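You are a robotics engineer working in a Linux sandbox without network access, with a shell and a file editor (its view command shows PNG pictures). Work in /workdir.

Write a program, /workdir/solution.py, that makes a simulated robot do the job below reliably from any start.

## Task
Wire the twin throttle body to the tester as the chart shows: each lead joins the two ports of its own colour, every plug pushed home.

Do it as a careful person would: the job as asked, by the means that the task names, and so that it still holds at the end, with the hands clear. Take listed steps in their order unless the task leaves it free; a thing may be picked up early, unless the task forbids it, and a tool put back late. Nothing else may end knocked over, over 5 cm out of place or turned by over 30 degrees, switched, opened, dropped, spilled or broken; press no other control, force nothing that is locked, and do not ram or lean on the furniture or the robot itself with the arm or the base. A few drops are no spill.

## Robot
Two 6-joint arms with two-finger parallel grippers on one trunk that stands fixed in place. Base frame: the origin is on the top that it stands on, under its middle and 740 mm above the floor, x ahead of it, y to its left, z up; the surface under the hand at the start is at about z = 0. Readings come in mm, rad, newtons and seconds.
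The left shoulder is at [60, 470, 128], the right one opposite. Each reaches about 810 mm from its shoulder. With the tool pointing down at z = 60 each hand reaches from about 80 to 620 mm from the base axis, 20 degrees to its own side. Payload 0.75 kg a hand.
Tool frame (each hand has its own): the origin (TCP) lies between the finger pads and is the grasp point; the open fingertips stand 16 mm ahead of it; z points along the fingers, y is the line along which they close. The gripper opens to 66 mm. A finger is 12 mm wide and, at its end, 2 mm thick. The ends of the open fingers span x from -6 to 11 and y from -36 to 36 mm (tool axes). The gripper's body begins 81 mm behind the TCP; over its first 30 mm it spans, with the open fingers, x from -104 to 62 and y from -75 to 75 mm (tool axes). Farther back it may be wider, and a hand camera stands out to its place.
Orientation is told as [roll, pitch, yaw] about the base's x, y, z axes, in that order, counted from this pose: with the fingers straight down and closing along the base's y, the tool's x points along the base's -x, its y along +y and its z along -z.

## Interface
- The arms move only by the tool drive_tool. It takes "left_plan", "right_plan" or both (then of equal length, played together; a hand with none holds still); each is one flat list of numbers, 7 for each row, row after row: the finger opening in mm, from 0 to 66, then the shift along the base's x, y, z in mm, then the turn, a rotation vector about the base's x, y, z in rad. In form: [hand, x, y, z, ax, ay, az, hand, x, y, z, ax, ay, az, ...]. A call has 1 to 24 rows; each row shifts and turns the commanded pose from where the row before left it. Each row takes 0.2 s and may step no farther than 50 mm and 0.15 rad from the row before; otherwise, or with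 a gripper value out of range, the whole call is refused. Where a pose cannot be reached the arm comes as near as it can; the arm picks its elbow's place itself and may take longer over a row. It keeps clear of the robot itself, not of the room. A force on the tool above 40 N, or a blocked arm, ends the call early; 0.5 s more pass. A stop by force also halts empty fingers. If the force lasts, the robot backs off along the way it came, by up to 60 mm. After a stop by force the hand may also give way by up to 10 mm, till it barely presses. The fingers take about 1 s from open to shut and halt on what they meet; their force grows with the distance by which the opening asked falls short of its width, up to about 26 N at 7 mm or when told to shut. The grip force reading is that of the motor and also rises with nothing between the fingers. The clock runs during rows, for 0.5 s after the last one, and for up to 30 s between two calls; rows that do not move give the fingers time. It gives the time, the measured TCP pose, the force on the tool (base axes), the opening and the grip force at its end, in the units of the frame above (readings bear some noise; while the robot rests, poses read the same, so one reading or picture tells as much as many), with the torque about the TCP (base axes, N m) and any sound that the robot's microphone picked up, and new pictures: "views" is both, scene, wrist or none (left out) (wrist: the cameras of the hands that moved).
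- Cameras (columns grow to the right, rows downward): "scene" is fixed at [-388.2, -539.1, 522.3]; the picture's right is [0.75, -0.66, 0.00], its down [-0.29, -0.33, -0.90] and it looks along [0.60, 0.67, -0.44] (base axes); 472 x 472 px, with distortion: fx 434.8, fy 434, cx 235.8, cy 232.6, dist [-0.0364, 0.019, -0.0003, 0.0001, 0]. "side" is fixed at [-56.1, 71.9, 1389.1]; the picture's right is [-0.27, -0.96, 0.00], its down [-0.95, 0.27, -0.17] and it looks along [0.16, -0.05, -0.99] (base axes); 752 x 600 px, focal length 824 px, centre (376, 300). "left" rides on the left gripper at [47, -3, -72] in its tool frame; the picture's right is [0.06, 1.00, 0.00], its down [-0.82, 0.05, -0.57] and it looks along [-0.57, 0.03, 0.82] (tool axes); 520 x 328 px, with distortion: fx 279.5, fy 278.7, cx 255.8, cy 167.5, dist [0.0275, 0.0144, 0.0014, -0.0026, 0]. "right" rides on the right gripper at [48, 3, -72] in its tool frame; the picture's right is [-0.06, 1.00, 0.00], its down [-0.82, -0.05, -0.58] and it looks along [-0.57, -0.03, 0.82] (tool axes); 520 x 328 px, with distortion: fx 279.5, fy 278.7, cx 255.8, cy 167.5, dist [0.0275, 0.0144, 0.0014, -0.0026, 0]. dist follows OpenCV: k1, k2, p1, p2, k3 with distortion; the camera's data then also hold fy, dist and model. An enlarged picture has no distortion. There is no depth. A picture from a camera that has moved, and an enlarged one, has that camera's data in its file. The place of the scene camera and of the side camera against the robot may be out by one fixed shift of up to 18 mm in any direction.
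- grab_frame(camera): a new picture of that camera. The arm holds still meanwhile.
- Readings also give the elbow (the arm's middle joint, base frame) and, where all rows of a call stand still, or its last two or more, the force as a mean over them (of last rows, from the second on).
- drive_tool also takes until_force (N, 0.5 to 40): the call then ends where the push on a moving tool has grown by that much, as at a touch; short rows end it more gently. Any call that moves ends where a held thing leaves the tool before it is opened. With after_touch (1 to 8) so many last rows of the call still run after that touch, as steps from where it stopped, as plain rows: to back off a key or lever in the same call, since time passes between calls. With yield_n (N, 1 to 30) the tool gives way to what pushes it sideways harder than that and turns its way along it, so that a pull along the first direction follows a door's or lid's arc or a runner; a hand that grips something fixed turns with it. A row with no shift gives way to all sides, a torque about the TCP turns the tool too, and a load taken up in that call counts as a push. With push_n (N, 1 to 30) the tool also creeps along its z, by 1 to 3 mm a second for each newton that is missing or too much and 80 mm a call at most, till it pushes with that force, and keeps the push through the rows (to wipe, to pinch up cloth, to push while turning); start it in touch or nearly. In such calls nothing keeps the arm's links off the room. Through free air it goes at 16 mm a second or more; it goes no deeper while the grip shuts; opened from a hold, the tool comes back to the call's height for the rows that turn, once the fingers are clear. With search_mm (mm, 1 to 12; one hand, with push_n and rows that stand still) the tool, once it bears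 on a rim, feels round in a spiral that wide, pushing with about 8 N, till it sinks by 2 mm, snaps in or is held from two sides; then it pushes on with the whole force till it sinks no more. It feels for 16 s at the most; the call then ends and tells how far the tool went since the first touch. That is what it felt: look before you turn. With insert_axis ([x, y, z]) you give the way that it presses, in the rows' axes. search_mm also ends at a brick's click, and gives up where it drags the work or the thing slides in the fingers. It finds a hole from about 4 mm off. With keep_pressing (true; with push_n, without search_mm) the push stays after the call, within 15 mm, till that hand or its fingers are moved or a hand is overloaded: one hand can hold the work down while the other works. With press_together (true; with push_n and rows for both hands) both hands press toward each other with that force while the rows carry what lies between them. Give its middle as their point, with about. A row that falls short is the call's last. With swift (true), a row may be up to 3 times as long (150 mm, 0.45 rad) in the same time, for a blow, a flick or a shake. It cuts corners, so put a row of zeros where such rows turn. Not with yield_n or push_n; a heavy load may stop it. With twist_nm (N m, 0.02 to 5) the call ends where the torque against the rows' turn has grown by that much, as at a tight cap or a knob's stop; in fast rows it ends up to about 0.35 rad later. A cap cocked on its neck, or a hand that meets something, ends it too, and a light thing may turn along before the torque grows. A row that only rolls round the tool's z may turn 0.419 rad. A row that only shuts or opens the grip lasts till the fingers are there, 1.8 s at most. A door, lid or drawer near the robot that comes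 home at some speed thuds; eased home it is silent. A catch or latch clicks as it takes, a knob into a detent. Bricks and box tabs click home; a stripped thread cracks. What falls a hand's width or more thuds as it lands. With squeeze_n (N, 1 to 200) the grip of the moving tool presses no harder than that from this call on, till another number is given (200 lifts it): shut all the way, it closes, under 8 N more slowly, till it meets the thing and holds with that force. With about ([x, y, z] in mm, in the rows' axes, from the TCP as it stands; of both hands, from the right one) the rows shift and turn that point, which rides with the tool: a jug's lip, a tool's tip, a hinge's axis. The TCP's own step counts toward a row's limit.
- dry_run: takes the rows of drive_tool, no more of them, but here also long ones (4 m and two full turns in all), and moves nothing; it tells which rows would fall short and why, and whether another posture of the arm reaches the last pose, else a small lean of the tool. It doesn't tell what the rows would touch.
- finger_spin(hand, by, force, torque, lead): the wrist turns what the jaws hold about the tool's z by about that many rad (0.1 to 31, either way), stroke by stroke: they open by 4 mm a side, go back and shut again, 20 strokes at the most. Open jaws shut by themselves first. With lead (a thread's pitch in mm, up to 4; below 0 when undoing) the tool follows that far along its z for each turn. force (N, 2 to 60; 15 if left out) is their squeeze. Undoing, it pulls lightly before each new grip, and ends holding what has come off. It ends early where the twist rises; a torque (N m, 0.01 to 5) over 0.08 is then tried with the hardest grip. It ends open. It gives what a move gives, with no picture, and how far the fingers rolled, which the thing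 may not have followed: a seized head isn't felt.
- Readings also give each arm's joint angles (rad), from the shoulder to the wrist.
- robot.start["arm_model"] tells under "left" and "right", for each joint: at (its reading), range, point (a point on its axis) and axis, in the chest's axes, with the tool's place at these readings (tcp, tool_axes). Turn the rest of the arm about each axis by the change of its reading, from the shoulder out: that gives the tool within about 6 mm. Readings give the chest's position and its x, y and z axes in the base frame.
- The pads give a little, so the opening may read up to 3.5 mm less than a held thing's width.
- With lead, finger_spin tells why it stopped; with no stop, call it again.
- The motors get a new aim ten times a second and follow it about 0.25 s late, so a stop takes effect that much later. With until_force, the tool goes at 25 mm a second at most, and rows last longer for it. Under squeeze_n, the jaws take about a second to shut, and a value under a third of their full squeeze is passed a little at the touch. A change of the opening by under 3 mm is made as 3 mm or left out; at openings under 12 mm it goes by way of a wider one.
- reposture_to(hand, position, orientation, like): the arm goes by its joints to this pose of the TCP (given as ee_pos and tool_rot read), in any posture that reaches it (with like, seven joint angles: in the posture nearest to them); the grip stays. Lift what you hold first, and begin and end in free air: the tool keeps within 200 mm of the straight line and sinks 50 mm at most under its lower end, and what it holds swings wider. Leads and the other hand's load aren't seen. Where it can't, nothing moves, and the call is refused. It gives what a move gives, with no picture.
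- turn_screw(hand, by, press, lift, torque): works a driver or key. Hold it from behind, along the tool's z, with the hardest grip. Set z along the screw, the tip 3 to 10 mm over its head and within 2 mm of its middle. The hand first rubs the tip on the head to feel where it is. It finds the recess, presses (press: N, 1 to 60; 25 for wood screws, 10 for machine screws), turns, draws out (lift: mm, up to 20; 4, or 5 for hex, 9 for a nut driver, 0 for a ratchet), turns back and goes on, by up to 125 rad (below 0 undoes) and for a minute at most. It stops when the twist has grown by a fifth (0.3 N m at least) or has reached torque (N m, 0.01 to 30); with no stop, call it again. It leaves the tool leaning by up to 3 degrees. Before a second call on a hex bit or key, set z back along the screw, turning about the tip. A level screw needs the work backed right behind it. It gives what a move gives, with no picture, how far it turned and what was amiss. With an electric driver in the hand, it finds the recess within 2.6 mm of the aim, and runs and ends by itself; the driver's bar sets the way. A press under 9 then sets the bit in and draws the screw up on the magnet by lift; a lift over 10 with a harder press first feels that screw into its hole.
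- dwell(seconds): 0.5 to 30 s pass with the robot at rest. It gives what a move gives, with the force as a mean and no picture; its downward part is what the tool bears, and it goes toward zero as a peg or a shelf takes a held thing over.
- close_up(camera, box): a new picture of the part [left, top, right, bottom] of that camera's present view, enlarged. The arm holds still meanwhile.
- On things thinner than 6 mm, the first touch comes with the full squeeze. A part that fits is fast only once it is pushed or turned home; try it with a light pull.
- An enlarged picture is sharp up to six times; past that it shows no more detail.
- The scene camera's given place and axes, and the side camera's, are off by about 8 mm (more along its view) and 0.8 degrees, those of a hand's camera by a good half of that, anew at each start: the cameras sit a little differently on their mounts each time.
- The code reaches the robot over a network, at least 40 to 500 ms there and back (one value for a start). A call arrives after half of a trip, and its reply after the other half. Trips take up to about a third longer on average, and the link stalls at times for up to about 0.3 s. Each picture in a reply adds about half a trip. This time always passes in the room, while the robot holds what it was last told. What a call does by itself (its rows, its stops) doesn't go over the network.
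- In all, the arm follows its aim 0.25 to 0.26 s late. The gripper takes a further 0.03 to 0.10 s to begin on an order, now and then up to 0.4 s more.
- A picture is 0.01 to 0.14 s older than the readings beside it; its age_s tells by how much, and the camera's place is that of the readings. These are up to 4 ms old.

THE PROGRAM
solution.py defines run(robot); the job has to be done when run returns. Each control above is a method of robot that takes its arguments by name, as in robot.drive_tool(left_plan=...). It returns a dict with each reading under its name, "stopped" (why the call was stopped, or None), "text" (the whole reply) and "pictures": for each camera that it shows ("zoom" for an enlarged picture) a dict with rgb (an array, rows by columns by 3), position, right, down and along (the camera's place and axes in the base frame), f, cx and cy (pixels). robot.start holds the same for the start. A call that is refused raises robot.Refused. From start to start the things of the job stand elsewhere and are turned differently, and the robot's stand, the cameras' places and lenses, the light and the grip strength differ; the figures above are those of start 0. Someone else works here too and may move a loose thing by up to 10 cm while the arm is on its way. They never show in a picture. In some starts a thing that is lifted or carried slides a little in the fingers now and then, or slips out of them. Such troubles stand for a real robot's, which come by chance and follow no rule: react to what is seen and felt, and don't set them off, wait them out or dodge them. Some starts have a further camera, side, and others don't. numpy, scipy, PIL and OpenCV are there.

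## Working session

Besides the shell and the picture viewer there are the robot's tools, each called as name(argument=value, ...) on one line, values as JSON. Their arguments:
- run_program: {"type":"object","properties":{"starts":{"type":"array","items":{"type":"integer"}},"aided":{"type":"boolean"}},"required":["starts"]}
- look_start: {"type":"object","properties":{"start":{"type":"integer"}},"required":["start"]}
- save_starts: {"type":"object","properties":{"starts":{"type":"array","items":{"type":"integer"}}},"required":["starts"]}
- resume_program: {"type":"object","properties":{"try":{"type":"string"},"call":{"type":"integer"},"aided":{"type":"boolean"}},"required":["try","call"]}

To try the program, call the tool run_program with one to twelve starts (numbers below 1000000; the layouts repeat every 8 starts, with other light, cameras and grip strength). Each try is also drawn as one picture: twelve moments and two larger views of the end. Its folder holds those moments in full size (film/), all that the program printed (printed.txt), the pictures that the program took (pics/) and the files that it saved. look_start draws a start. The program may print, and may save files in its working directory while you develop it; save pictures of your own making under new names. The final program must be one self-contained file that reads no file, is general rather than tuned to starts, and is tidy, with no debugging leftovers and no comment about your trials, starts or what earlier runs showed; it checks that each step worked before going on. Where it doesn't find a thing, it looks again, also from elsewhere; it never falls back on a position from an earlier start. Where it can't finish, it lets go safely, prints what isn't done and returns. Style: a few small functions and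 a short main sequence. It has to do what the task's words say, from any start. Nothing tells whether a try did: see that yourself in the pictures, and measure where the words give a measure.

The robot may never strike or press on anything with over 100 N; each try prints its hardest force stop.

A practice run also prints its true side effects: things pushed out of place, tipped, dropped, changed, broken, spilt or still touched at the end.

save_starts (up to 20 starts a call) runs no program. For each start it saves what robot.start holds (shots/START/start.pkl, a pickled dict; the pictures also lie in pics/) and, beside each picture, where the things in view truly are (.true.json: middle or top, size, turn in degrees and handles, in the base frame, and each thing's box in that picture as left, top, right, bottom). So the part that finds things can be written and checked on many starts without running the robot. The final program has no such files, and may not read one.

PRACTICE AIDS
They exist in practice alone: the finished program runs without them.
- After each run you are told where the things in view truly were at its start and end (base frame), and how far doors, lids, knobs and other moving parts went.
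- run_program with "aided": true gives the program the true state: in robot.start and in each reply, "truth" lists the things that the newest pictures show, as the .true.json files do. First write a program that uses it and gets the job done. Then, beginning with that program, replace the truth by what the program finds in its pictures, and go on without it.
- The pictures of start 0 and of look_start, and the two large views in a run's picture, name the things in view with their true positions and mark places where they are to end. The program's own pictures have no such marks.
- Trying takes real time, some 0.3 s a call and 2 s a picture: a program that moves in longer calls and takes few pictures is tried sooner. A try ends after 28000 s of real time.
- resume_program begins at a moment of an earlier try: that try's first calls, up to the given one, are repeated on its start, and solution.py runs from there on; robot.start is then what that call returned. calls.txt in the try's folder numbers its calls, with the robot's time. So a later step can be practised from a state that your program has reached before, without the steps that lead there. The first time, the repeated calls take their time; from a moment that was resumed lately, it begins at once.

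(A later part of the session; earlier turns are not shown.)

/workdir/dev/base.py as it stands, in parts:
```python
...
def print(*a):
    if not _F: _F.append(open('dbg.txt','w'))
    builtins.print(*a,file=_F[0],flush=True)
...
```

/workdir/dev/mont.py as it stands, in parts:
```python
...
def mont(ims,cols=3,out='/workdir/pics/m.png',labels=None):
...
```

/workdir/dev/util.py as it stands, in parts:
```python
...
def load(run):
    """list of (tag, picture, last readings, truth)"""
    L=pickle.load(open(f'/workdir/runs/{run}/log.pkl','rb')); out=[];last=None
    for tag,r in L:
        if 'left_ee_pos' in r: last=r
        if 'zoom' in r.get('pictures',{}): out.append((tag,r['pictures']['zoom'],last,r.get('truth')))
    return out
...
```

View /workdir/pics/m.png

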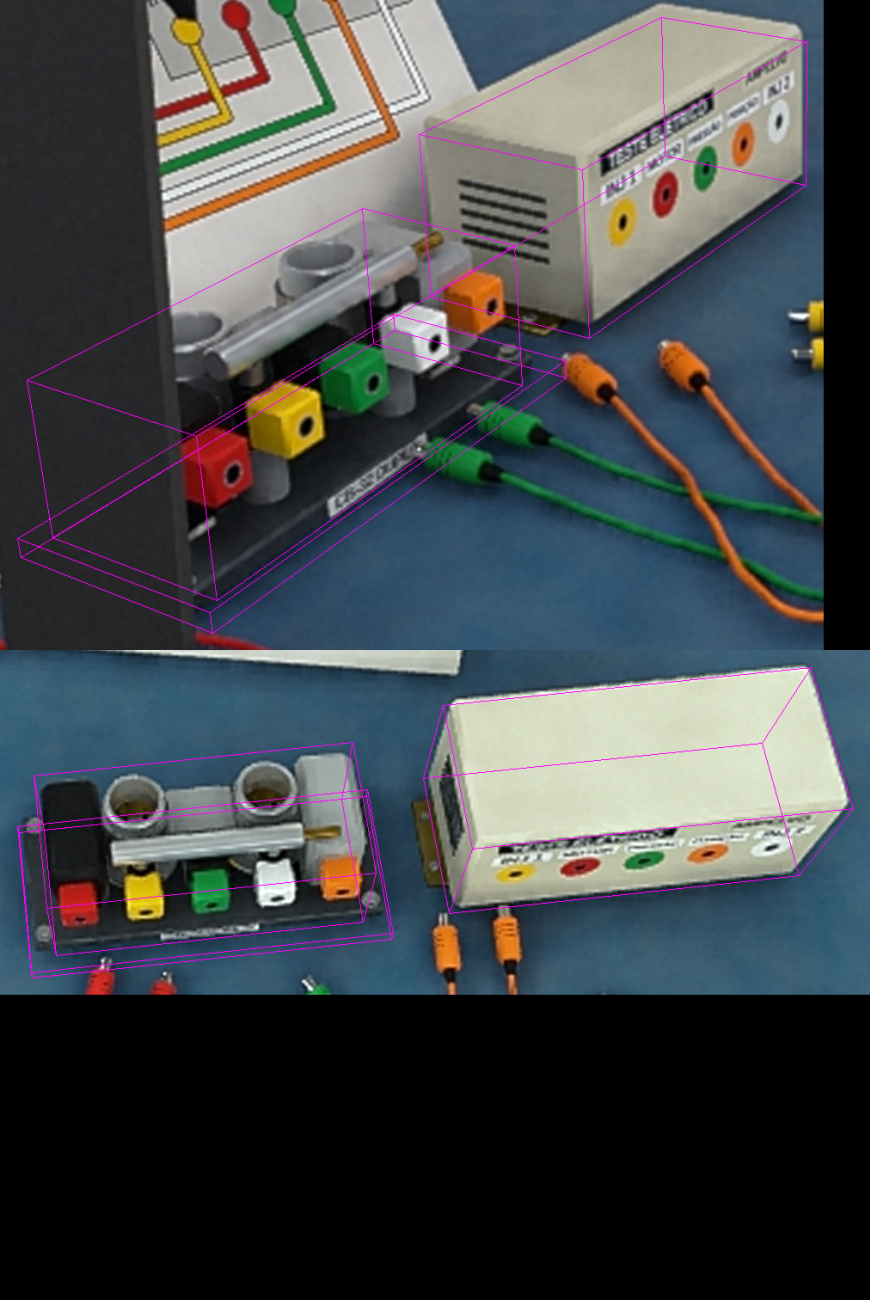

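```bash
cd /workdir/dev; ls; cat vis.py
```

```text
arm.py
base.py
dbg.py
exp1.py
mont.py
t1.py
t2.py
t3.py
t4.py
t5.py
t6.py
t7.py
t8.py
util.py
views6.pkl
vis.py
import cv2
import numpy as np
from scipy.spatial.transform import Rotation

COLOURS = ("red", "orange", "yellow", "green", "white")
FINGERS_DOWN = np.diag([-1.0, 1.0, -1.0])
def turn(v): return Rotation.from_rotvec(v).as_matrix()
def unit(v): return v / np.linalg.norm(v, axis=-1, keepdims=True)
def euler(*a): return Rotation.from_euler("xyz", a).as_matrix()

class View:
    def __init__(self, picture, shift=0.0):
        self.rgb = picture["rgb"].astype(np.float32)
        self.eye = picture["position"] + shift
        self.axes = np.array([picture[k] for k in ("right", "down", "along")])
        self.f, self.centre = picture["f"], np.array([picture["cx"], picture["cy"]])
    def project(self, points):
        local = (points - self.eye) @ self.axes.T
        return self.centre + self.f * local[..., :2] / np.maximum(local[..., 2:], 1.0)
    def ray(self, px):
        px = (np.asarray(px, float) - self.centre) / self.f
        return unit(px @ self.axes[:2] + self.axes[2])
    def at_height(self, px, z):
        ray = self.ray(px)
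        return self.eye + ray * (z - self.eye[2]) / ray[..., 2:]

def sample(image, px):
    flat = px.reshape(-1, px.shape[-2], 2).astype(np.float32)
    parts = [cv2.remap(image, flat[i:i + 30000], None, cv2.INTER_LINEAR, borderMode=cv2.BORDER_REPLICATE) for i in range(0, len(flat), 30000)]
    return np.concatenate(parts).reshape(px.shape[:-1] + image.shape[2:])


def colour_masks(rgb):
    hue, sat, val = cv2.split(cv2.cvtColor(cv2.GaussianBlur(rgb, (0, 0), 0.6) / 255, cv2.COLOR_RGB2HSV))
    bluish = (hue > 180) & (hue < 250)
    table = bluish & (sat > 0.2) & (val > 0.25)
    level, tint = (np.median(val[table]), np.median(sat[table])) if table.mean() > 0.05 else (0.55, 0.45)
    vivid = (sat > 0.42) & (val > 0.55 * level)
    split = np.where(val > 0.97, 46, 38)
    white = (sat < np.where(bluish, 0.55 * tint, 0.3)) & (val > min(1.1 * level, 0.85))
    masks = dict(table=table & ~white, white=white, dark=(val < 0.62 * level) & (sat * val < 0.22 * level),
                 red=vivid & ((hue > 335) | (hue < 12)), orange=vivid & (hue >= 12) & (hue < split),
                 yellow=vivid & (hue >= split) & (hue < 75), green=vivid & (hue > 100) & (hue < 172))
    return {k: m.astype(np.float32) for k, m in masks.items()}, level

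def camera_error(views, p, R):
    light = np.sort([v.rgb.max(2) / 255 / colour_masks(v.rgb)[1] for v in views], 0)[-2]
    light = cv2.resize(np.minimum(light, 1), None, fx=4, fy=4, interpolation=cv2.INTER_CUBIC)
    _, labels, stats, _ = cv2.connectedComponentsWithStats((light < 0.66).astype(np.uint8))
    fingers = sorted(1 + np.argsort(stats[1:, 4])[-2:], key=lambda k: stats[k, 0])
    A, b = np.zeros((3, 3)), np.zeros(3)
    for k, inward in zip(fingers, (1, -1)):
        y, x = np.nonzero(labels == k)
        corner = np.argsort(inward * x - y)[-12:]
        ray = views[0].ray([(x[corner].mean() - 1.5) / 4 + 0.8 * inward, (y[corner].mean() - 1.5) / 4 - 0.8]) @ R
        across = np.eye(3) - np.outer(ray, ray)
        A, b = A + across, b + across @ [6, -33 * inward, 16]
    return np.linalg.solve(A, b) - (views[0].eye - p) @ R

def grid(xs, ys):
    return np.array([(x, y) for x in xs for y in ys], float)

def find_plugs(view, colours=COLOURS, z=8.0):
    masks = colour_masks(view.rgb)[0]
    xs, ys = np.arange(0, 460, 2.0), np.arange(-520, 520, 2.0)
    plane = np.stack(np.broadcast_arrays(xs[:, None], ys, z), -1)
    px = view.project(plane).astype(np.float32)
    top = {k: cv2.remap(m, px, None, cv2.INTER_LINEAR) for k, m in masks.items()}
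    yaws = np.radians(np.arange(0, 360, 7.5))
    spin = np.array([euler(0, 0, a)[:, :2] for a in yaws])
    found = []
    for colour in colours:
        spots = plane[(cv2.blur(top[colour], (9, 9)) > 0.5) & (cv2.blur(top[colour], (25, 25)) < 0.7) & (cv2.blur(top["table"], (31, 31)) > 0.1)]
        if not len(spots):
            continue
        def share(name, offsets):
            points = spots[:, None, None] + (spin @ offsets.T).transpose(0, 2, 1)
            return sample(np.pad(masks[name], 1), view.project(points) + 1).mean(-1)
        body = share(colour, grid(range(-12, 13, 6), (-5.5, 0, 5.5)))
        around = share(colour, np.r_[grid((-12, -4, 4, 12), (-11.5, 11.5)), grid((-22, 22), (-6, 6))])
        boot = share("dark", grid((-20, -23), (-1, 1)))
        cord = share(colour, grid((-31, -35, -39), (-0.7, 0.7)))
        beside = share("dark", grid((-21, -25), (-9, 9)))
        score = 0.55 * body - 0.4 * around + 0.3 * boot + 0.15 * cord - 0.1 * beside
        while score.max() > 0.6:
            i, j = np.unravel_index(score.argmax(), score.shape)
            found.append((colour, spots[i], yaws[j], score[i, j]))
            score[np.linalg.norm(spots - spots[i], axis=1) < 14] = 0
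    return found

def line(a, b, n, kind=0):
    a, b = np.array(a, float), np.array(b, float)
    return np.c_[a + np.outer((np.arange(n) + 0.5) / n, b - a), np.tile([*unit(b - a), kind], (n, 1))]

def arc(x, r, angles, kind=0):
    s, c, o = np.sin(angles), np.cos(angles), np.ones(len(angles))
    return np.c_[x * o, r * s, r * c, 0 * o, c, -s, kind * o]

G = dict(r1=6.43, r2=10.39, r3=14.35, L=30.7, boot=41.86, rb0=4.72, rb1=2.88, disc=13.75, hole=4.2, cube=12., deep=21.4, cc=1.5, tall=12., hx=-0.35, cord=2.)
def plug_outline(eye):
    up = np.arctan2(eye[1], eye[2])
    rim = np.arccos(8 / np.hypot(eye[1], eye[2]))
    top = up + np.linspace(-1.1, 1.1, 12)
    parts = [arc(-G[k], 8, top, 1) for k in ("r1", "r2", "r3")]
    for a in (up - rim, up + rim):
        s, c = np.sin(a), np.cos(a)
        parts += [line([-2, 8 * s, 8 * c], [-28, 8 * s, 8 * c], 20),
                  line([-G['L']-2, (G['rb0']-.33) * s, (G['rb0']-.33) * c], [-G['boot'], G['rb1'] * s, G['rb1'] * c], 6)]
    chamfer_seen = eye[0] + np.hypot(eye[1], eye[2]) * np.cos(top - up) > 7
    parts += [arc(0, 7, top[chamfer_seen]), arc(-1, 8, top[~chamfer_seen]), arc(-G['boot'], G['cord'] if eye[0] < -42 else G['rb1'], top[1::2])]
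    if eye[0] < -35:
        parts.append(arc(-G['L'], G['rb0'], top[1::2]))
    return np.vstack(parts)

ROUND = np.linspace(0, 2 * np.pi, 48, endpoint=False)
def disc_outline(eye):
    return np.vstack([arc(0, G['disc'], ROUND), arc(G['hx'], G['hole'], ROUND[::2], 2)])

def cube_outline(eye):
    h, c, d = G['cube'], G['cc'], G['deep'] / 2
    corners = np.array([np.array([sx, sy, sz]) * ([d, h, G['tall']] - c * (1 - e)) + [d, 0, 0] for sx in (-1, 1) for sy in (-1, 1) for sz in (-1, 1) for e in np.eye(3)])
    along = unit(-eye)
    across = unit(np.cross(along, [0, 0, 1]))
    flat = (corners - eye) @ np.array([across, np.cross(along, across), along]).T
    hull = corners[cv2.convexHull((flat[:, :2] / flat[:, 2:]).astype(np.float32), returnPoints=False)[:, 0]]
    edges = [line(a, b, 11) for a, b in zip(hull, np.roll(hull, 1, 0)) if np.linalg.norm(b - a) > 5]
    return np.vstack(edges + [arc(G['hx'], G['hole'], ROUND[::2], 2)])

def fit_outline(view, outline, p, R, slack=(10, 0.1), reaches=(3, 2, 1.2, 0.8, 0.6, 0.6), dbg=None):
    smooth = cv2.GaussianBlur(view.rgb, (0, 0), 0.8)
    p0, R0 = p, R
    stiff = 1 / np.r_[np.ones(3) * slack[0], np.ones(3) * slack[1], 0.3]
    for reach in reaches:
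        shape = outline((view.eye - p) @ R)
        arms, kind = shape[:, :3] @ R.T, shape[:, 6]
        px = view.project(p + arms)
        normal = unit(view.project(p + arms + 0.1 * shape[:, 3:6] @ R.T) - px)[:, ::-1] * [1, -1]
        scale = view.f / ((p - view.eye) @ view.axes[2])
        span = max(reach * scale, 2.0)
        steps = np.arange(-int(2 * span) - 1, int(2 * span) + 2) / 2
        probe = lambda d: sample(smooth, px[:, None] + (steps + d)[:, None] * normal[:, None])
        jump = probe(0.8) - probe(-0.8)
        half = max(0.45 * scale, 1.5)
        groove = np.minimum(probe(half).max(-1), probe(-half).max(-1)) - probe(0).max(-1)
        outward = np.sign(((view.project(p + arms + 0.1 * np.cross(R[:, 0], shape[:, 3:6] @ R.T)) - px) * normal).sum(1))
        edge = np.choose(kind.astype(int)[:, None], [np.linalg.norm(jump, axis=-1), groove, jump.mean(-1) * outward[:, None]])
        best = 1 + (edge * np.exp(-0.5 * (steps / span) ** 2))[:, 1:-1].argmax(1)
        a, b, c = (edge[np.arange(len(px)), best + k] for k in (-1, 0, 1))
        offset = steps[best] + 0.5 * np.clip(0.5 * (c - a) / np.maximum(2 * b - a - c, 1e-3), -1.5, 1.5)
        seen = (b > 6) & (px > 2).all(1) & (px < np.array(view.rgb.shape[1::-1]) - 3).all(1)
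        moves = [np.tile(e, (len(px), 1)) for e in np.eye(3)] + [np.cross(e, arms) for e in R.T]
        J = np.array([((view.project(p + arms + 1e-3 * m) - px) * normal).sum(1) / 1e-3 for m in moves] + [(kind == 2) * outward * scale]).T
        drift = np.r_[p - p0, Rotation.from_matrix(R0.T @ R).as_rotvec(), 0]
        noise, x = max(0.25 * span, 0.5), np.zeros(7)
        for k in range(6):
            w = seen * np.minimum(b / 20, 1) / (1 + ((offset - J @ x) / (noise if k else 3 * noise)) ** 2) ** 2 / (2 * noise) ** 2
            H = J.T @ (w[:, None] * J) + np.diag(stiff ** 2)
            x = np.linalg.solve(H, J.T @ (w * offset) - stiff ** 2 * drift)
        p, R = p + x[:3], R @ turn(x[3:6])
    good = seen & (abs(offset - J @ x) < max(0.25 * scale, 1.0))
    if dbg is not None: dbg.update(px=px + normal * (J @ x)[:, None], hit=px + normal * offset[:, None], good=good, res=(offset - J @ x) / scale, shape=shape, normal=normal, cov=np.linalg.inv(H), grow=x[6])
    return p, R, good.mean()

PANELS = dict(throttle=dict(order=("red", "yellow", "green", "white", "orange"), pitch=45., height=55., outline=cube_outline, inset=10),
              tester=dict(order=("yellow", "red", "green", "orange", "white"), pitch=45., height=55., outline=disc_outline, inset=0))
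def blobs(view, mask, z):
    out = []
    for contour in cv2.findContours(mask.astype(np.uint8), cv2.RETR_EXTERNAL, cv2.CHAIN_APPROX_SIMPLE)[0]:
        m = cv2.moments(contour)
        if m["m00"] > 25:
            p = view.at_height([m["m10"] / m["m00"], m["m01"] / m["m00"]], z)
            depth = (p - view.eye) @ view.axes[2]
            if depth > 0 and 200 < p[0] < 500 and 80 < m["m00"] * (depth / view.f) ** 2 < 1600:
                out.append(p)
    return out

def find_ports(view, panel):
    masks = colour_masks(view.rgb)[0]
    spots = [(i, p) for i, c in enumerate(panel["order"]) if c != "white" for p in blobs(view, masks[c], panel["height"])]
    best = []
    for i, a in spots:
        for j, b in spots:
            step = (b - a) / max(j - i, 1)
            if j > i + 1 and abs(np.linalg.norm(step) / panel["pitch"] - 1) < 0.3 and step[1] < -abs(step[0]):
                row = [(k, p) for k, p in spots if np.linalg.norm(a + (k - i) * step - p) < 5]
                if len(row) > max(len(best), 2):
                    best, R, size = row, euler(0, 0, np.arctan2(step[0], -step[1])), np.linalg.norm(step) / panel["pitch"]
    out = []
    for k, p in best:
        d = {}
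        p, R1, q = fit_outline(view, panel["outline"], view.eye + (p - view.eye) / size - panel["inset"] * R[:, 0], R, dbg=d)
        out.append((k, p, R1, q, d))
    return out
```

```bash
cd /workdir/dev; cat arm.py; cat exp1.py; cat dbg.py; cat util.py; cat mont.py
```

```text
from scipy.optimize import least_squares
JOINTS = [0, 1, 3, 4, 5, 6]
PLAY = np.array([3.0, 8.0, 5.0, 3.0, 2.0, 4.0]) / 1000
STIFFNESS = np.array([43.0, 265.0, 227.0, 78.0, 37.0, 10.4])

def rotvec(R): return Rotation.from_matrix(R).as_rotvec()
def hand(pitch=0.0, yaw=0.0): return euler(0, -pitch, yaw) @ FINGERS_DOWN

class Arm:
    def __init__(self, robot, side):
        self.robot, self.side, self.sign = robot, side, 1 if side == "left" else -1
        model, chest = robot.start["arm_model"][side], np.array(robot.start["chest position"])
        self.zero = np.array(model["at"])[JOINTS]
        self.pivots, self.axes = np.array(model["point"])[JOINTS] + chest, unit(np.array(model["axis"])[JOINTS])
        self.tool = np.array(model["tcp"]) + chest, turn(rotvec(np.array(model["tool_axes"]).T))
        self.offsets, self.lead, self.camera, self.opening = np.zeros(6), np.zeros(6), np.zeros(3), 66
        self.read(robot.start)
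        self.lens = View(robot.start["pictures"][side])
        self.lens.eye, self.lens.axes = (self.lens.eye - self.p) @ self.R, self.lens.axes @ self.R

    def forward(self, q):
        R, t, axes, pivots = np.eye(3), np.zeros(3), [], []
        for axis, pivot, r in zip(self.axes, self.pivots, turn(self.axes * (q - self.zero)[:, None])):
            axes.append(R @ axis)
            pivots.append(R @ pivot + t)
            R, t = R @ r, t + R @ (pivot - r @ pivot)
        p = R @ self.tool[0] + t
        return p, R @ self.tool[1], np.c_[np.cross(axes, p - pivots), axes].T

    def inverse(self, p, R, q):
        for _ in range(40):
            p1, R1, J = self.forward(q)
            step = np.linalg.solve(J, np.r_[p - p1, rotvec(R @ R1.T)])
            q = q + step / max(1, abs(step).max() / 0.3)
            if abs(step).max() < 1e-6:
                return q

    def read(self, reply):
        self.reply, get = reply, lambda name: np.array(reply[f"{self.side}_{name}"])
        self.q = self.inverse(get("ee_pos"), euler(*get("tool_rot")) @ FINGERS_DOWN, get("joint angles")[JOINTS])
        self.gap, self.force, self.torque = get("finger_gap"), get("ft_force"), get("ft_torque")
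        self.p, self.R, self.J = self.forward(self.q + self.offsets)

    def give(self, force, torque):
        return self.J.T @ np.r_[force / 1000, torque] / STIFFNESS

    def drive(self, aim, pace=30.0, hold=0, **options):
        (p0, R0, _), (p1, R1, _) = self.forward(self.q + self.lead), self.forward(aim)
        way = np.r_[p1 - p0, rotvec(R1 @ R0.T)]
        n = int(max(np.linalg.norm(way[:3]) / pace, np.linalg.norm(way[3:]) / 0.13)) + 1
        rows = [[self.opening, *(way / n)]] * n + [[self.opening] + [0] * 6] * hold
        for i in range(0, len(rows), 24):
            self.read(self.robot.drive_tool(**{self.side + "_plan": np.ravel(rows[i:i + 24]).tolist()}, **options))
            if self.reply["stopped"]:
                self.lead = -self.give(self.force, self.torque)
                log("STOPPED", self.reply["stopped"])
                return False
        self.lead = aim - self.q
        return True

    def aim_for(self, p, R):
        goal = self.inverse(np.array(p, float), R, self.q) - self.offsets
        return goal + np.where(abs(goal - self.q) > 0.001, PLAY * np.sign(goal - self.q), 0)

    def move(self, p, R, within=None, pace=30.0):
        for _ in range(6 if within else 1):
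            if not self.drive(self.aim_for(p, R), pace):
                return False
            self.lead = np.clip(self.lead, -PLAY, PLAY)
            if within: log('   settle', self.p - p)
            if within and np.linalg.norm(self.p - p) < within:
                break
        return True

    def grip(self, opening):
        self.opening = opening
        self.drive(self.q + self.lead, hold=2)

    def place_view(self, view):
        view.eye, view.axes = self.p + self.R @ self.lens.eye, self.lens.axes @ self.R.T
        return view

    def look(self, points=None):
        size = np.array(self.lens.rgb.shape[1::-1])
        box = [0, 0, *size]
        if points is not None:
            px = self.lens.project((np.array(points) - self.p) @ self.R)
            box = [*np.clip(px.min(0), 0, size - 40), *np.clip(px.max(0), 40, size)]
        picture = self.robot.close_up(camera=self.side, box=[int(v) for v in box])["pictures"]["zoom"]
        return self.place_view(View(picture))

SURVEY = [((170, 270, 300), -0.25, 0), ((210, 70, 300), -0.25, 0), ((200, 160, 280), 0.2, 0), ((240, 40, 200), 0.5, 0),
          ((170, 90, 150), 0.1, 0.3), ((170, 230, 150), 0.1, -0.3), ((240, 250, 200), 0.5, 0)]
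def park(arm):
    arm.move([arm.p[0], arm.p[1], max(arm.p[2], 130)], arm.R)
    arm.move([230, 440 * arm.sign, 260], hand(), pace=45)

def survey(arm):
    shots = []
    for (x, y, z), pitch, yaw in SURVEY:
        arm.move([x, y * arm.sign, z], hand(pitch, yaw * arm.sign), pace=45)
        shots.append((arm.q, arm.p, arm.R, arm.look()))
    error = camera_error([s[3] for s in shots], *shots[0][1:3])
    log('camera', error)
    arm.lens.eye = arm.lens.eye + error
    sights = []
    for q, p, R, view in shots:
        view.eye = view.eye + R @ error
        for name, panel in PANELS.items():
            sights += [(arm, q, unit(at - view.eye) @ R, (name, k), at) for k, at, _, fit, _ in find_ports(view, panel) if fit > 0.8]
        plugs = [f for f in find_plugs(view) if f[3] > 0.85]
        for colour in COLOURS:
            pair = sorted((f for f in plugs if f[0] == colour), key=lambda f: f[1][1])
            for k, (_, at, yaw, _) in enumerate(pair if len(pair) == 2 else []):
                F = euler(0, 0, yaw)
                at, F, fit = fit_outline(view, plug_outline, at + 15 * F[:, 0], F, slack=(4, 0.05))
                sights.append((arm, q, unit(at - 15 * F[:, 0] - view.eye) @ R, (colour, k), at - 15 * F[:, 0]))
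    park(arm)
    return sights

def adjust(arms, sights):
    marks = sorted({s[3] for s in sights if s[3][0] in COLOURS})
    def places(x):
        out = {m: np.r_[xy, 8] for m, xy in zip(marks, x[18:].reshape(-1, 2))}
        for name, (px, py, yaw) in zip(PANELS, x[12:18].reshape(2, 3)):
            out.update({(name, k): [px, py, 55] + euler(0, 0, yaw)[:, 1] * 45 * (2 - k) for k in range(5)})
        return out
    def misses(x):
        at, out, poses = places(x), [], {}
        for arm, q, ray, mark, _ in sights:
            if id(q) not in poses:
                poses[id(q)] = arm.forward(q + x[:12].reshape(2, 6)[arms.index(arm)])
            p, R, _ = poses[id(q)]
            out.append((at[mark] - p - R @ arm.lens.eye, R @ ray))
        out = np.array(out)
        return np.r_[np.cross(out[:, 0], out[:, 1]).ravel(), x[:12] / np.tile([.015, .015, .015, .04, .04, .04], 2)]
    guess = lambda keep: np.median([s[4][:2] + [0, 45 * (s[3][1] - 2) * (s[3][0] in PANELS)] for s in sights if keep(s[3])], 0)
    x = np.concatenate([np.zeros(12)] + [[*guess(lambda m: m[0] == n), 0] for n in PANELS] + [guess(lambda m: m == k) for k in marks])
    for loss in ("soft_l1", "cauchy"):
        o = least_squares(misses, x, loss=loss, f_scale=2.0, x_scale="jac"); x = o.x
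    r = np.linalg.norm(o.fun[:-12].reshape(-1, 3), axis=1)
    log('adjust', len(sights), np.percentile(r, [50, 90, 100]), np.degrees(x[:12]), x[12:18] * [1, 1, 57.3, 1, 1, 57.3])
    for arm, offsets in zip(arms, x[:12].reshape(2, 6)):
        arm.offsets = offsets
        arm.read(arm.reply)
    at = places(x)
    log({m: at[m][:2].round().tolist() for m in marks})
    return {(n, c): (at[n, k], euler(0, 0, yaw)) for n, yaw in zip(PANELS, x[[14, 17]]) for k, c in enumerate(PANELS[n]["order"])}, {m: at[m] for m in marks}

def around(p, R, xs, r):
    return [p + R @ [x, y, z] for x in xs for y in (-r, r) for z in (0,)]

def fit_plug(view, p, R, slack=(6, 0.08)):
    fits = [fit_outline(view, plug_outline, p + s * R[:, 0], R, slack) for s in (0, -3, 3)]
    return max(fits, key=lambda f: f[2])

def heading(R): return np.arctan2(R[1, 0], R[0, 0])

def pick(arm, colour, at, pitch):
    arm.move([max(at[0], 160), at[1], 130], hand(0))
    view = arm.look()
    _, at, yaw, sc = min(find_plugs(view, [colour]), key=lambda f: np.linalg.norm(f[1] - at))
    F = euler(0, 0, yaw); p = at + 15 * F[:, 0]
    arm.opening = 28
    for height, within in ((35, 4), (14, 1.5), (0, 1.2)):
        R = hand(pitch, heading(F))
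        arm.move(p - 19 * F[:, 0] - 10 * R[:, 2] + [0, 0, height], R, within, pace=15)
        view = arm.look(around(p, F, (-55, 20), 22))
        p, F, fit = fit_plug(view, p, F)
        log('pick', height, p, np.degrees([heading(F), F[2, 0]]), fit, arm.force); keep('pick', view=view, p=p, F=F)
    arm.grip(0); log('gap', arm.gap)
    held = (p - arm.p) @ arm.R * [1, 0, 1], arm.R.T @ F
    arm.move(arm.p + [-10, 0, 70], arm.R, pace=15)
    return held

def see_held(arm, held):
    p, F = arm.p + arm.R @ held[0], arm.R @ held[1]
    view = arm.look(around(p, F, (-50, 20), 14))
    p, F, fit = fit_plug(view, p, F, (4, .15)); keep('held', view=view, p=p, F=F)
    held = (p - arm.p) @ arm.R, arm.R.T @ F
    log('held', held[0], held[1][:, 0] * 57.3, fit, view.rgb.shape)
    return held

def carry_pose(held, p, F):
    axis = held[1][:, 0]
    side = unit(np.array([0, 1, 0]) - axis[1] * axis)
    R = F @ np.array([axis, side, np.cross(axis, side)])
    return p - R @ held[0], R

def insert(arm, held, name, port):
    p, F = port
    arm.move(*carry_pose(held, p + F @ [-50, 0, 30], F))
    held = see_held(arm, held)
    for k, off in enumerate(([-35, 0, -3], [-28, 0, -2], [-22, 0, 0], [-18, 0, 0], [-15, 0, 0], [-13, 0, 0], [-12, 0, 0], [-9, 0, 0])):
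        arm.move(*carry_pose(held, p + F @ off, F), within=2 if k == 0 else None)
        view = arm.look([p + F @ [x, y, z] for x, z in ((0, -18), (15, 18)) for y in (-20, 20)])
        p1, F1, fit = fit_outline(view, PANELS[name]["outline"], p, F, (3 if k < 2 else 1, 0.02), (3, 2, 1.2, .8, .6) if k == 0 else (1.5, 1, .6, .6)); keep('port', view=view, p=p1, F=F1, name=name)
        log('port', p1 - port[0], np.degrees(rotvec(F1 @ F.T)), fit, 'plug at', (arm.p + arm.R @ held[0] - p1) @ F, 'F', arm.force)
        p = p1
    for f in (3, 6, 9, 12, 15, 18, 21, 24, 27, 0):
        tip = arm.R @ held[0]
        goal = arm.inverse(*carry_pose(held, p + F[:, 0] * ((arm.p + tip - p) @ F[:, 0]), F), arm.q) - arm.offsets
        arm.drive(goal + arm.give(f * F[:, 0], np.cross(tip / 1000, f * F[:, 0])), pace=6, hold=3)
        log('push', f, (arm.p + arm.R @ held[0] - p) @ F, np.degrees(F.T @ arm.R @ held[1][:, 0])[1:], 'F', arm.force, arm.torque, 'lead', arm.lead * 1000, 'tau', -arm.give(arm.force, arm.torque) * STIFFNESS)
        if f in (9, 18, 27, 0): held = see_held(arm, held)
    arm.grip(30)
    arm.move(arm.p + [-10, 0, 25], arm.R, pace=10)
    view = arm.look(around(p, F, (-50, 40), 22)); keep('done', view=view, p=p, F=F, name=name)
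    log([t for t in arm.robot.truth or [] if t['name'] == 'test plug' and t['centre'][2] > 20])

def run(robot):
    arms = [Arm(robot, "left"), Arm(robot, "right")]
    for arm in arms: park(arm)
    ports, plugs = adjust(arms, survey(arms[0]) + survey(arms[1]))
    for arm, colour, name, pitch in ((arms[0], "red", "throttle", .2), (arms[1], "white", "tester", .35)):
        held = pick(arm, colour, plugs[colour, 0], pitch)
        insert(arm, held, name, ports[name, colour])
        park(arm)


import pickle as _pk, time as _time, traceback as _tb
np.set_printoptions(suppress=True, linewidth=220, precision=2)
_LOG, _F, _N = [], [], [0]
def log(*a):
    if not _F: _F.append(open('dbg.txt', 'w'))
    print('#%d' % _N[0], *[round(float(v), 2) if isinstance(v, (float, np.floating)) else v for v in a], file=_F[0], flush=True)
def keep(tag, **k):
    if 'view' in k:
        v = k['view']; k['view'] = dict(v.__dict__, rgb=v.rgb.astype(np.uint8)); k['view'].pop('masks', None)
    _LOG.append((_N[0], tag, k))
class _Proxy:
    def __init__(s, r): s._r = r; s.start = r.start; s.Refused = r.Refused
    def __getattr__(s, n):
        f = getattr(s._r, n)
        def g(**k):
            r = f(**k); _N[0] += 1
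            extra = [l for l in r['text'].split('\n') if not l.startswith(('left', 'right', 'chest', 'time', 'stops so', 'stopped')) and 'times; it has' not in l]
            if extra: log('TEXT', extra)
            _LOG.append((_N[0], n, dict(args=k, reply={a: b for a, b in r.items() if a not in ('pictures', 'text')})))
            s.truth = r.get('truth')
            return r
        return g
_run = run
def run(robot):
    t = _time.time()
    try: _run(_Proxy(robot))
    except Exception: log(_tb.format_exc()); print('CRASH', _tb.format_exc()[-300:])
    finally:
        log('real time', _time.time() - t); _pk.dump(_LOG, open('log.pkl', 'wb'))
import pickle,glob,sys,cv2,numpy as np
sys.path.insert(0,'/workdir/dev')
from mont import mont
np.set_printoptions(suppress=True,linewidth=200,precision=2)
def load(run):
    """list of (tag, picture, last readings, truth)"""
    L=pickle.load(open(f'/workdir/runs/{run}/log.pkl','rb')); out=[];last=None
    for tag,r in L:
        if 'left_ee_pos' in r: last=r
        if 'zoom' in r.get('pictures',{}): out.append((tag,r['pictures']['zoom'],last,r.get('truth')))
    return out
def bgr(p): return np.ascontiguousarray(p['rgb'][...,::-1])
def draw(view,dbgs,k=2,crop=True,pad=15):
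    im=cv2.resize(view.rgb[...,::-1].astype(np.uint8),None,fx=k,fy=k,interpolation=cv2.INTER_CUBIC)
    for d in dbgs:
        for p,g in zip(d['px'],d['good']): cv2.circle(im,tuple(int(v) for v in (p*k+(k-1)/2)*16),16,(255,0,0) if g else (255,0,255),-1,cv2.LINE_AA,4)
    if crop:
        P=np.vstack([d['px'] for d in dbgs]);a=np.maximum((P.min(0)-pad)*k,0).astype(int);b=((P.max(0)+pad)*k).astype(int)
        im=im[a[1]:b[1],a[0]:b[0]]
    return im
def logs(run):
    return pickle.load(open(glob.glob(f'/workdir/runs/*{run}')[0]+'/log.pkl','rb'))
def asview(d,cls):
    v=cls.__new__(cls); v.__dict__.update(d); v.rgb=v.rgb.astype(np.float32); return v
import sys,cv2,numpy as np,os
def mont(ims,cols=3,out='/workdir/pics/m.png',labels=None):
    h=max(i.shape[0] for i in ims);w=max(i.shape[1] for i in ims)
    rows=(len(ims)+cols-1)//cols
    M=np.zeros((rows*h,cols*w,3),np.uint8)
    for k,i in enumerate(ims):
        i=i.copy()
        if labels: cv2.putText(i,str(labels[k]),(3,13),0,.45,(0,255,255),1)
        M[k//cols*h:k//cols*h+i.shape[0],k%cols*w:k%cols*w+i.shape[1]]=i
    k=min(1,1500/M.shape[1],1300/M.shape[0]); cv2.imwrite(out,cv2.resize(M,None,fx=k,fy=k,interpolation=cv2.INTER_AREA))
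if __name__=='__main__':
    fs=sys.argv[2:]
    mont([cv2.imread(f) for f in fs],int(sys.argv[1]),labels=[os.path.basename(f)[:-4] for f in fs])
```

```bash
cd /workdir/dev; cat t8.py; python3 t8.py | tail -5; ls /workdir/shots/0 /workdir/shots/0/pics; nproc
```

```text
from t3 import *
for r in ('007_start3','007_start4'):
  for n,tag,k in logs(r):
    if tag in('pick','held','done'): items.append([asview(k['view'],View),k['p'],k['F']])
calib(items,plug_outline,['r1','r2','r3','L','boot','rb0','rb1','cord'],8)
ims=[]
for s,c in ((5,'side'),(6,'side'),(4,'side')):
    st=pickle.load(open(f'../shots/{s}/start.pkl','rb')); v=View(st['pictures'][c]); y0={5:125,6:25,4:225}[s]
    T=np.array([t['centre'] for t in __import__('json').load(open(f'../shots/{s}/pics/000_{c}.true.json'))['things'] if t['name']=='test plug'])
    B=np.array([t['box'] for t in __import__('json').load(open(f'../shots/{s}/pics/000_{c}.true.json'))['things'] if t['name']=='test plug'])
    v.centre=v.centre+np.median((B[:,:2]+B[:,2:])/2-v.project(T),0)
    im=cv2.resize(bgr(st['pictures'][c]),None,fx=3,fy=3,interpolation=cv2.INTER_CUBIC);A=[]
    for yc,(x0,x1,h,z) in ((y0-300,(0,110,128,100)),(y0,(-15,100,128,10)),(y0,(0,100,110,80))):
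        C=np.array([[285+x,yc+y,zz] for x in(x0,x1) for y in(-h,h) for zz in (0,z)],float);P=(v.project(C)*3+1).astype(int);A+=list(P)
        for i in range(8):
            for b in(1,2,4):
                if not i&b: cv2.line(im,tuple(P[i].tolist()),tuple(P[i|b].tolist()),(255,0,255),1)
    a=np.min(A,0)-20;b=np.max(A,0)+20; ims.append(im[a[1]:b[1],a[0]:b[0]])
mont(ims[:2],1)
{'r1': 6.44, 'r2': 10.4, 'r3': 14.36, 'L': 30.82, 'boot': 41.62, 'rb0': 4.77, 'rb1': 3.0, 'cord': 1.88} 0.068
{'r1': 6.44, 'r2': 10.4, 'r3': 14.36, 'L': 30.81, 'boot': 41.61, 'rb0': 4.77, 'rb1': 3.0, 'cord': 1.88} 0.068
{'r1': 6.44, 'r2': 10.4, 'r3': 14.36, 'L': 30.82, 'boot': 41.62, 'rb0': 4.77, 'rb1': 3.0, 'cord': 1.88} 0.068
[0.99 0.78 1.   1.   0.42 0.55 0.58 1.   0.98 0.99 0.58 0.95 0.96 0.95 1.   0.95 0.95 0.95 0.99 0.94 0.91 0.88 0.89 0.5  0.43 0.84 0.95 0.94 0.95 0.92 0.89 0.89 0.86 0.47 0.82 0.94 0.96 1.   0.94
 0.88 0.9  0.89 0.85 0.85 0.83]
/workdir/shots/0:
pics
start.pkl

/workdir/shots/0/pics:
000_left.json
000_left.png
000_left.true.json
000_right.json
000_right.png
000_right.true.json
000_scene.json
000_scene.png
000_scene.true.json
000_side.json
000_side.png
000_side.true.json
2
```

```bash
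cd /workdir/dev; python3 - <<'E'
import glob,cv2
from mont import mont
fs=[]
for l in range(8):
    for s in (l,l+8):
        f=glob.glob(f'/workdir/shots/{s}/pics/*side.png')
        if f: fs.append((s,f[0])); break
print(fs)
mont([cv2.imread(f) for s,f in fs],3,labels=[s for s,f in fs])
E
```

```text
[(0, '/workdir/shots/0/pics/000_side.png'), (1, '/workdir/shots/1/pics/000_side.png'), (2, '/workdir/shots/2/pics/000_side.png'), (3, '/workdir/shots/3/pics/000_side.png'), (4, '/workdir/shots/4/pics/000_side.png'), (5, '/workdir/shots/5/pics/000_side.png'), (6, '/workdir/shots/6/pics/000_side.png'), (7, '/workdir/shots/7/pics/000_side.png')]
```

View /workdir/pics/m.png

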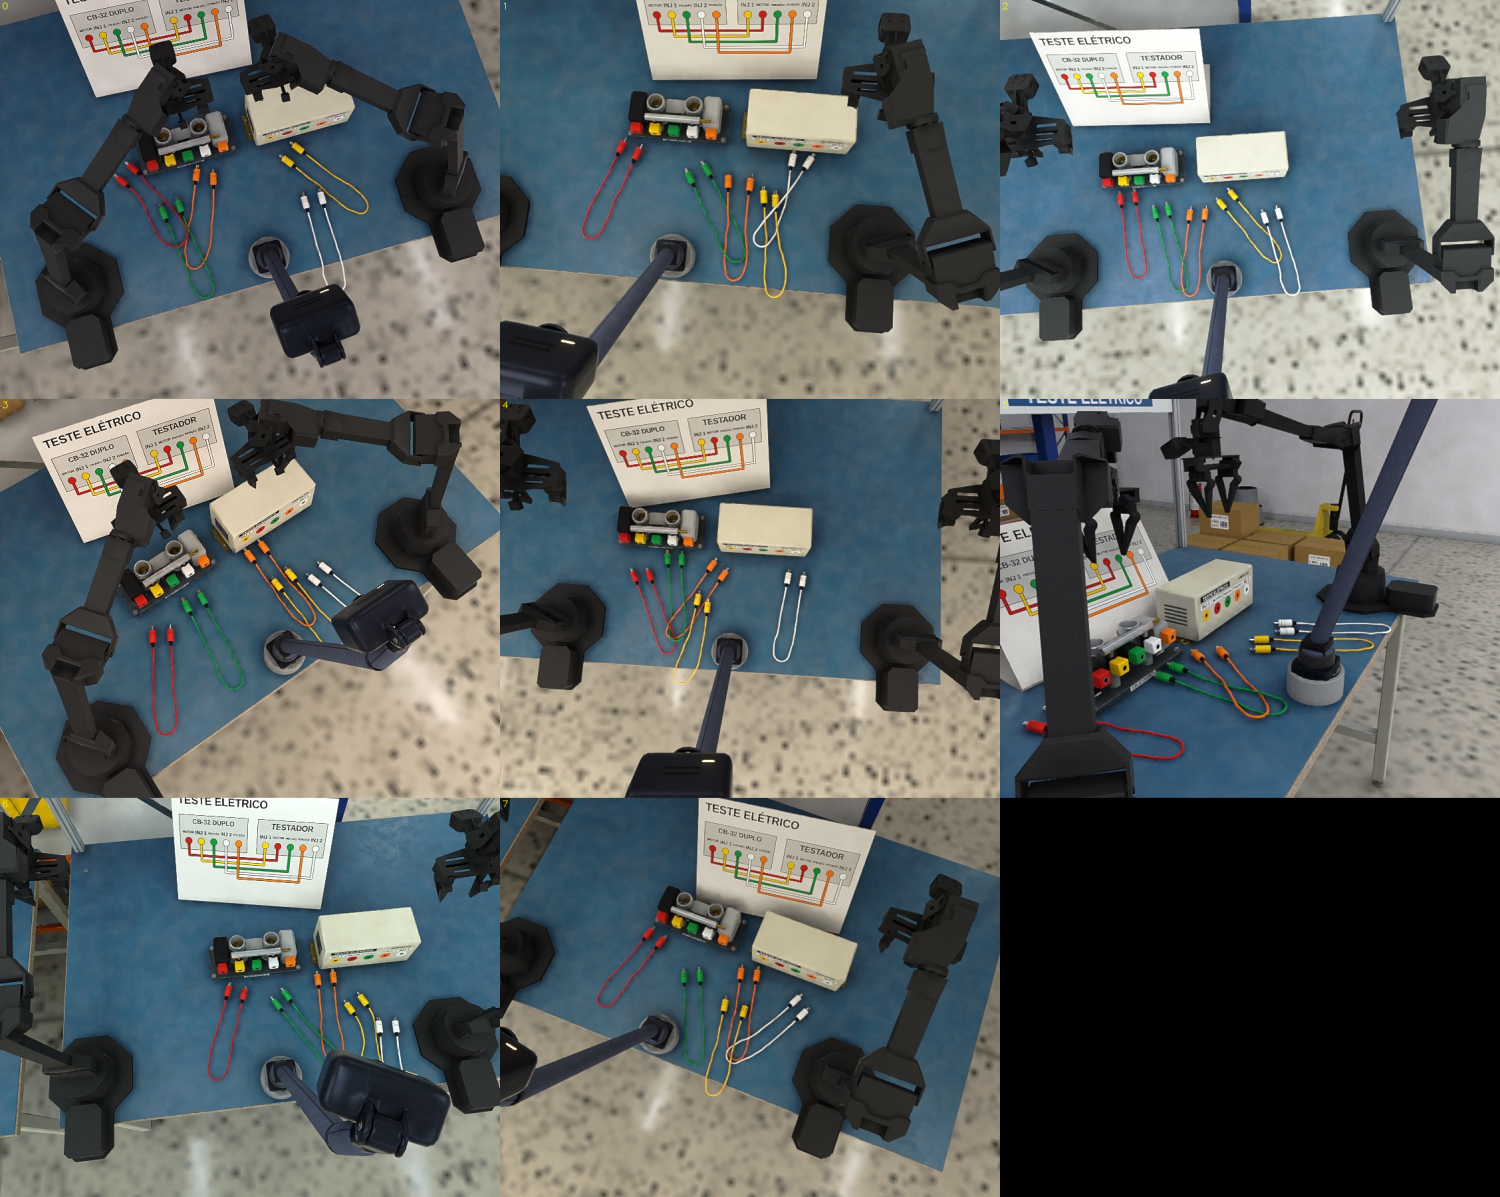

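```bash
cd /workdir/dev; python3 - <<'E'
import json,glob
for s in range(16):
    T={}
    for f in glob.glob(f'../shots/{s}/pics/*.true.json'):
        th=[t for t in json.load(open(f))['things'] if t['name']=='test plug']
        if len(th)>len(T): T=th
    print(s,[(round(t['centre'][0]),round(t['centre'][1]),round((t.get('yaw',t.get('turn',0))+90+180)%360-180)) for t in T])
print(T[0])
E
```

```text
0 [(289, 306, 35), (314, 270, 34), (224, -117, 36), (250, -152, 36), (181, 224, 8), (187, 181, 6), (109, -129, -1), (108, -173, -1), (254, 119, -22), (231, 80, -15)]
1 [(258, 161, -19), (244, 120, -19), (161, -203, 8), (153, -232, 6), (193, -18, 31), (217, -58, 35), (258, -266, 173), (256, -306, 151), (192, -113, 5), (189, -167, -3)]
2 [(252, 295, 6), (256, 252, 6), (215, -4, 36), (241, -40, 36), (203, 193, 11), (209, 154, 10), (165, -128, 13), (175, -171, 11), (190, 93, -11), (189, 48, -11)]
3 [(218, 240, -30), (197, 202, -30), (154, -90, 2), (155, -134, 2), (235, 129, -7), (229, 85, -7), (110, -175, 13), (120, -218, 13), (257, -78, 0), (257, -122, 0)]
4 [(195, 292, 26), (200, 248, 25), (139, 105, -8), (119, 75, -1), (253, 201, 8), (253, 160, 4), (218, -151, -7), (213, -195, -7), (241, 71, -31), (215, 36, -30)]
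5 [(339, 314, 10), (347, 271, 10), (146, -83, 31), (169, -121, 31), (258, 101, -1), (257, 62, -5), (138, -184, 30), (160, -222, 30), (249, 3, -27), (213, -31, -34)]
6 [(248, 108, -19), (234, 67, -19), (164, -210, 24), (182, -250, 24), (196, -19, 29), (219, -49, 25), (104, -276, -6), (99, -320, -6), (253, -139, -3), (255, -183, -5)]
7 [(250, 148, -15), (239, 106, -15), (137, -130, 10), (140, -185, 5), (169, 4, 26), (188, -36, 26), (220, -304, -25), (191, -334, -25), (236, -138, 15), (247, -181, 13)]
8 [(290, 306, 35), (315, 270, 34), (224, -117, 36), (250, -152, 36), (181, 224, 7), (187, 181, 6), (109, -129, -1), (108, -173, -1), (254, 119, -22), (232, 80, -15)]
9 [(258, 161, -19), (244, 120, -19), (161, -203, 8), (153, -232, 6), (193, -18, 31), (217, -58, 35), (258, -266, 173), (256, -306, 151), (192, -113, 5), (189, -167, -3)]
10 [(252, 295, 6), (256, 252, 6), (215, -4, 36), (241, -40, 36), (203, 193, 11), (209, 154, 10), (165, -128, 13), (175, -171, 11), (190, 93, -11), (189, 48, -11)]
11 [(219, 240, -30), (197, 202, -30), (153, -90, 2), (155, -134, 2), (235, 129, -7), (229, 85, -7), (110, -175, 13), (120, -218, 13), (257, -78, 0), (257, -122, 0)]
12 [(195, 292, 26), (200, 248, 25), (139, 105, -8), (119, 75, -1), (253, 201, 8), (253, 160, 4), (218, -151, -7), (213, -195, -7), (241, 71, -31), (215, 36, -30)]
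13 [(339, 314, 10), (347, 271, 10), (146, -83, 31), (169, -121, 31), (258, 101, -1), (257, 62, -5), (138, -184, 30), (160, -222, 30), (249, 3, -27), (213, -31, -34)]
14 [(248, 108, -19), (234, 67, -19), (164, -210, 24), (182, -251, 24), (196, -19, 29), (219, -49, 25), (103, -276, -6), (99, -320, -6), (253, -139, -3), (255, -183, -5)]
15 [(250, 148, -15), (239, 106, -15), (137, -130, 10), (140, -185, 5), (169, 4, 26), (188, -36, 26), (220, -304, -25), (191, -334, -25), (236, -138, 15), (247, -181, 13)]
{'name': 'test plug', 'centre': [250.0, 148.0, 8.0], 'size': [16.0, 16.0, 53.0], 'yaw': -105.0, 'tilt': 90, 'foot_top_z': [0.0, 16.0], 'box': [384, 334, 398, 338]}
```

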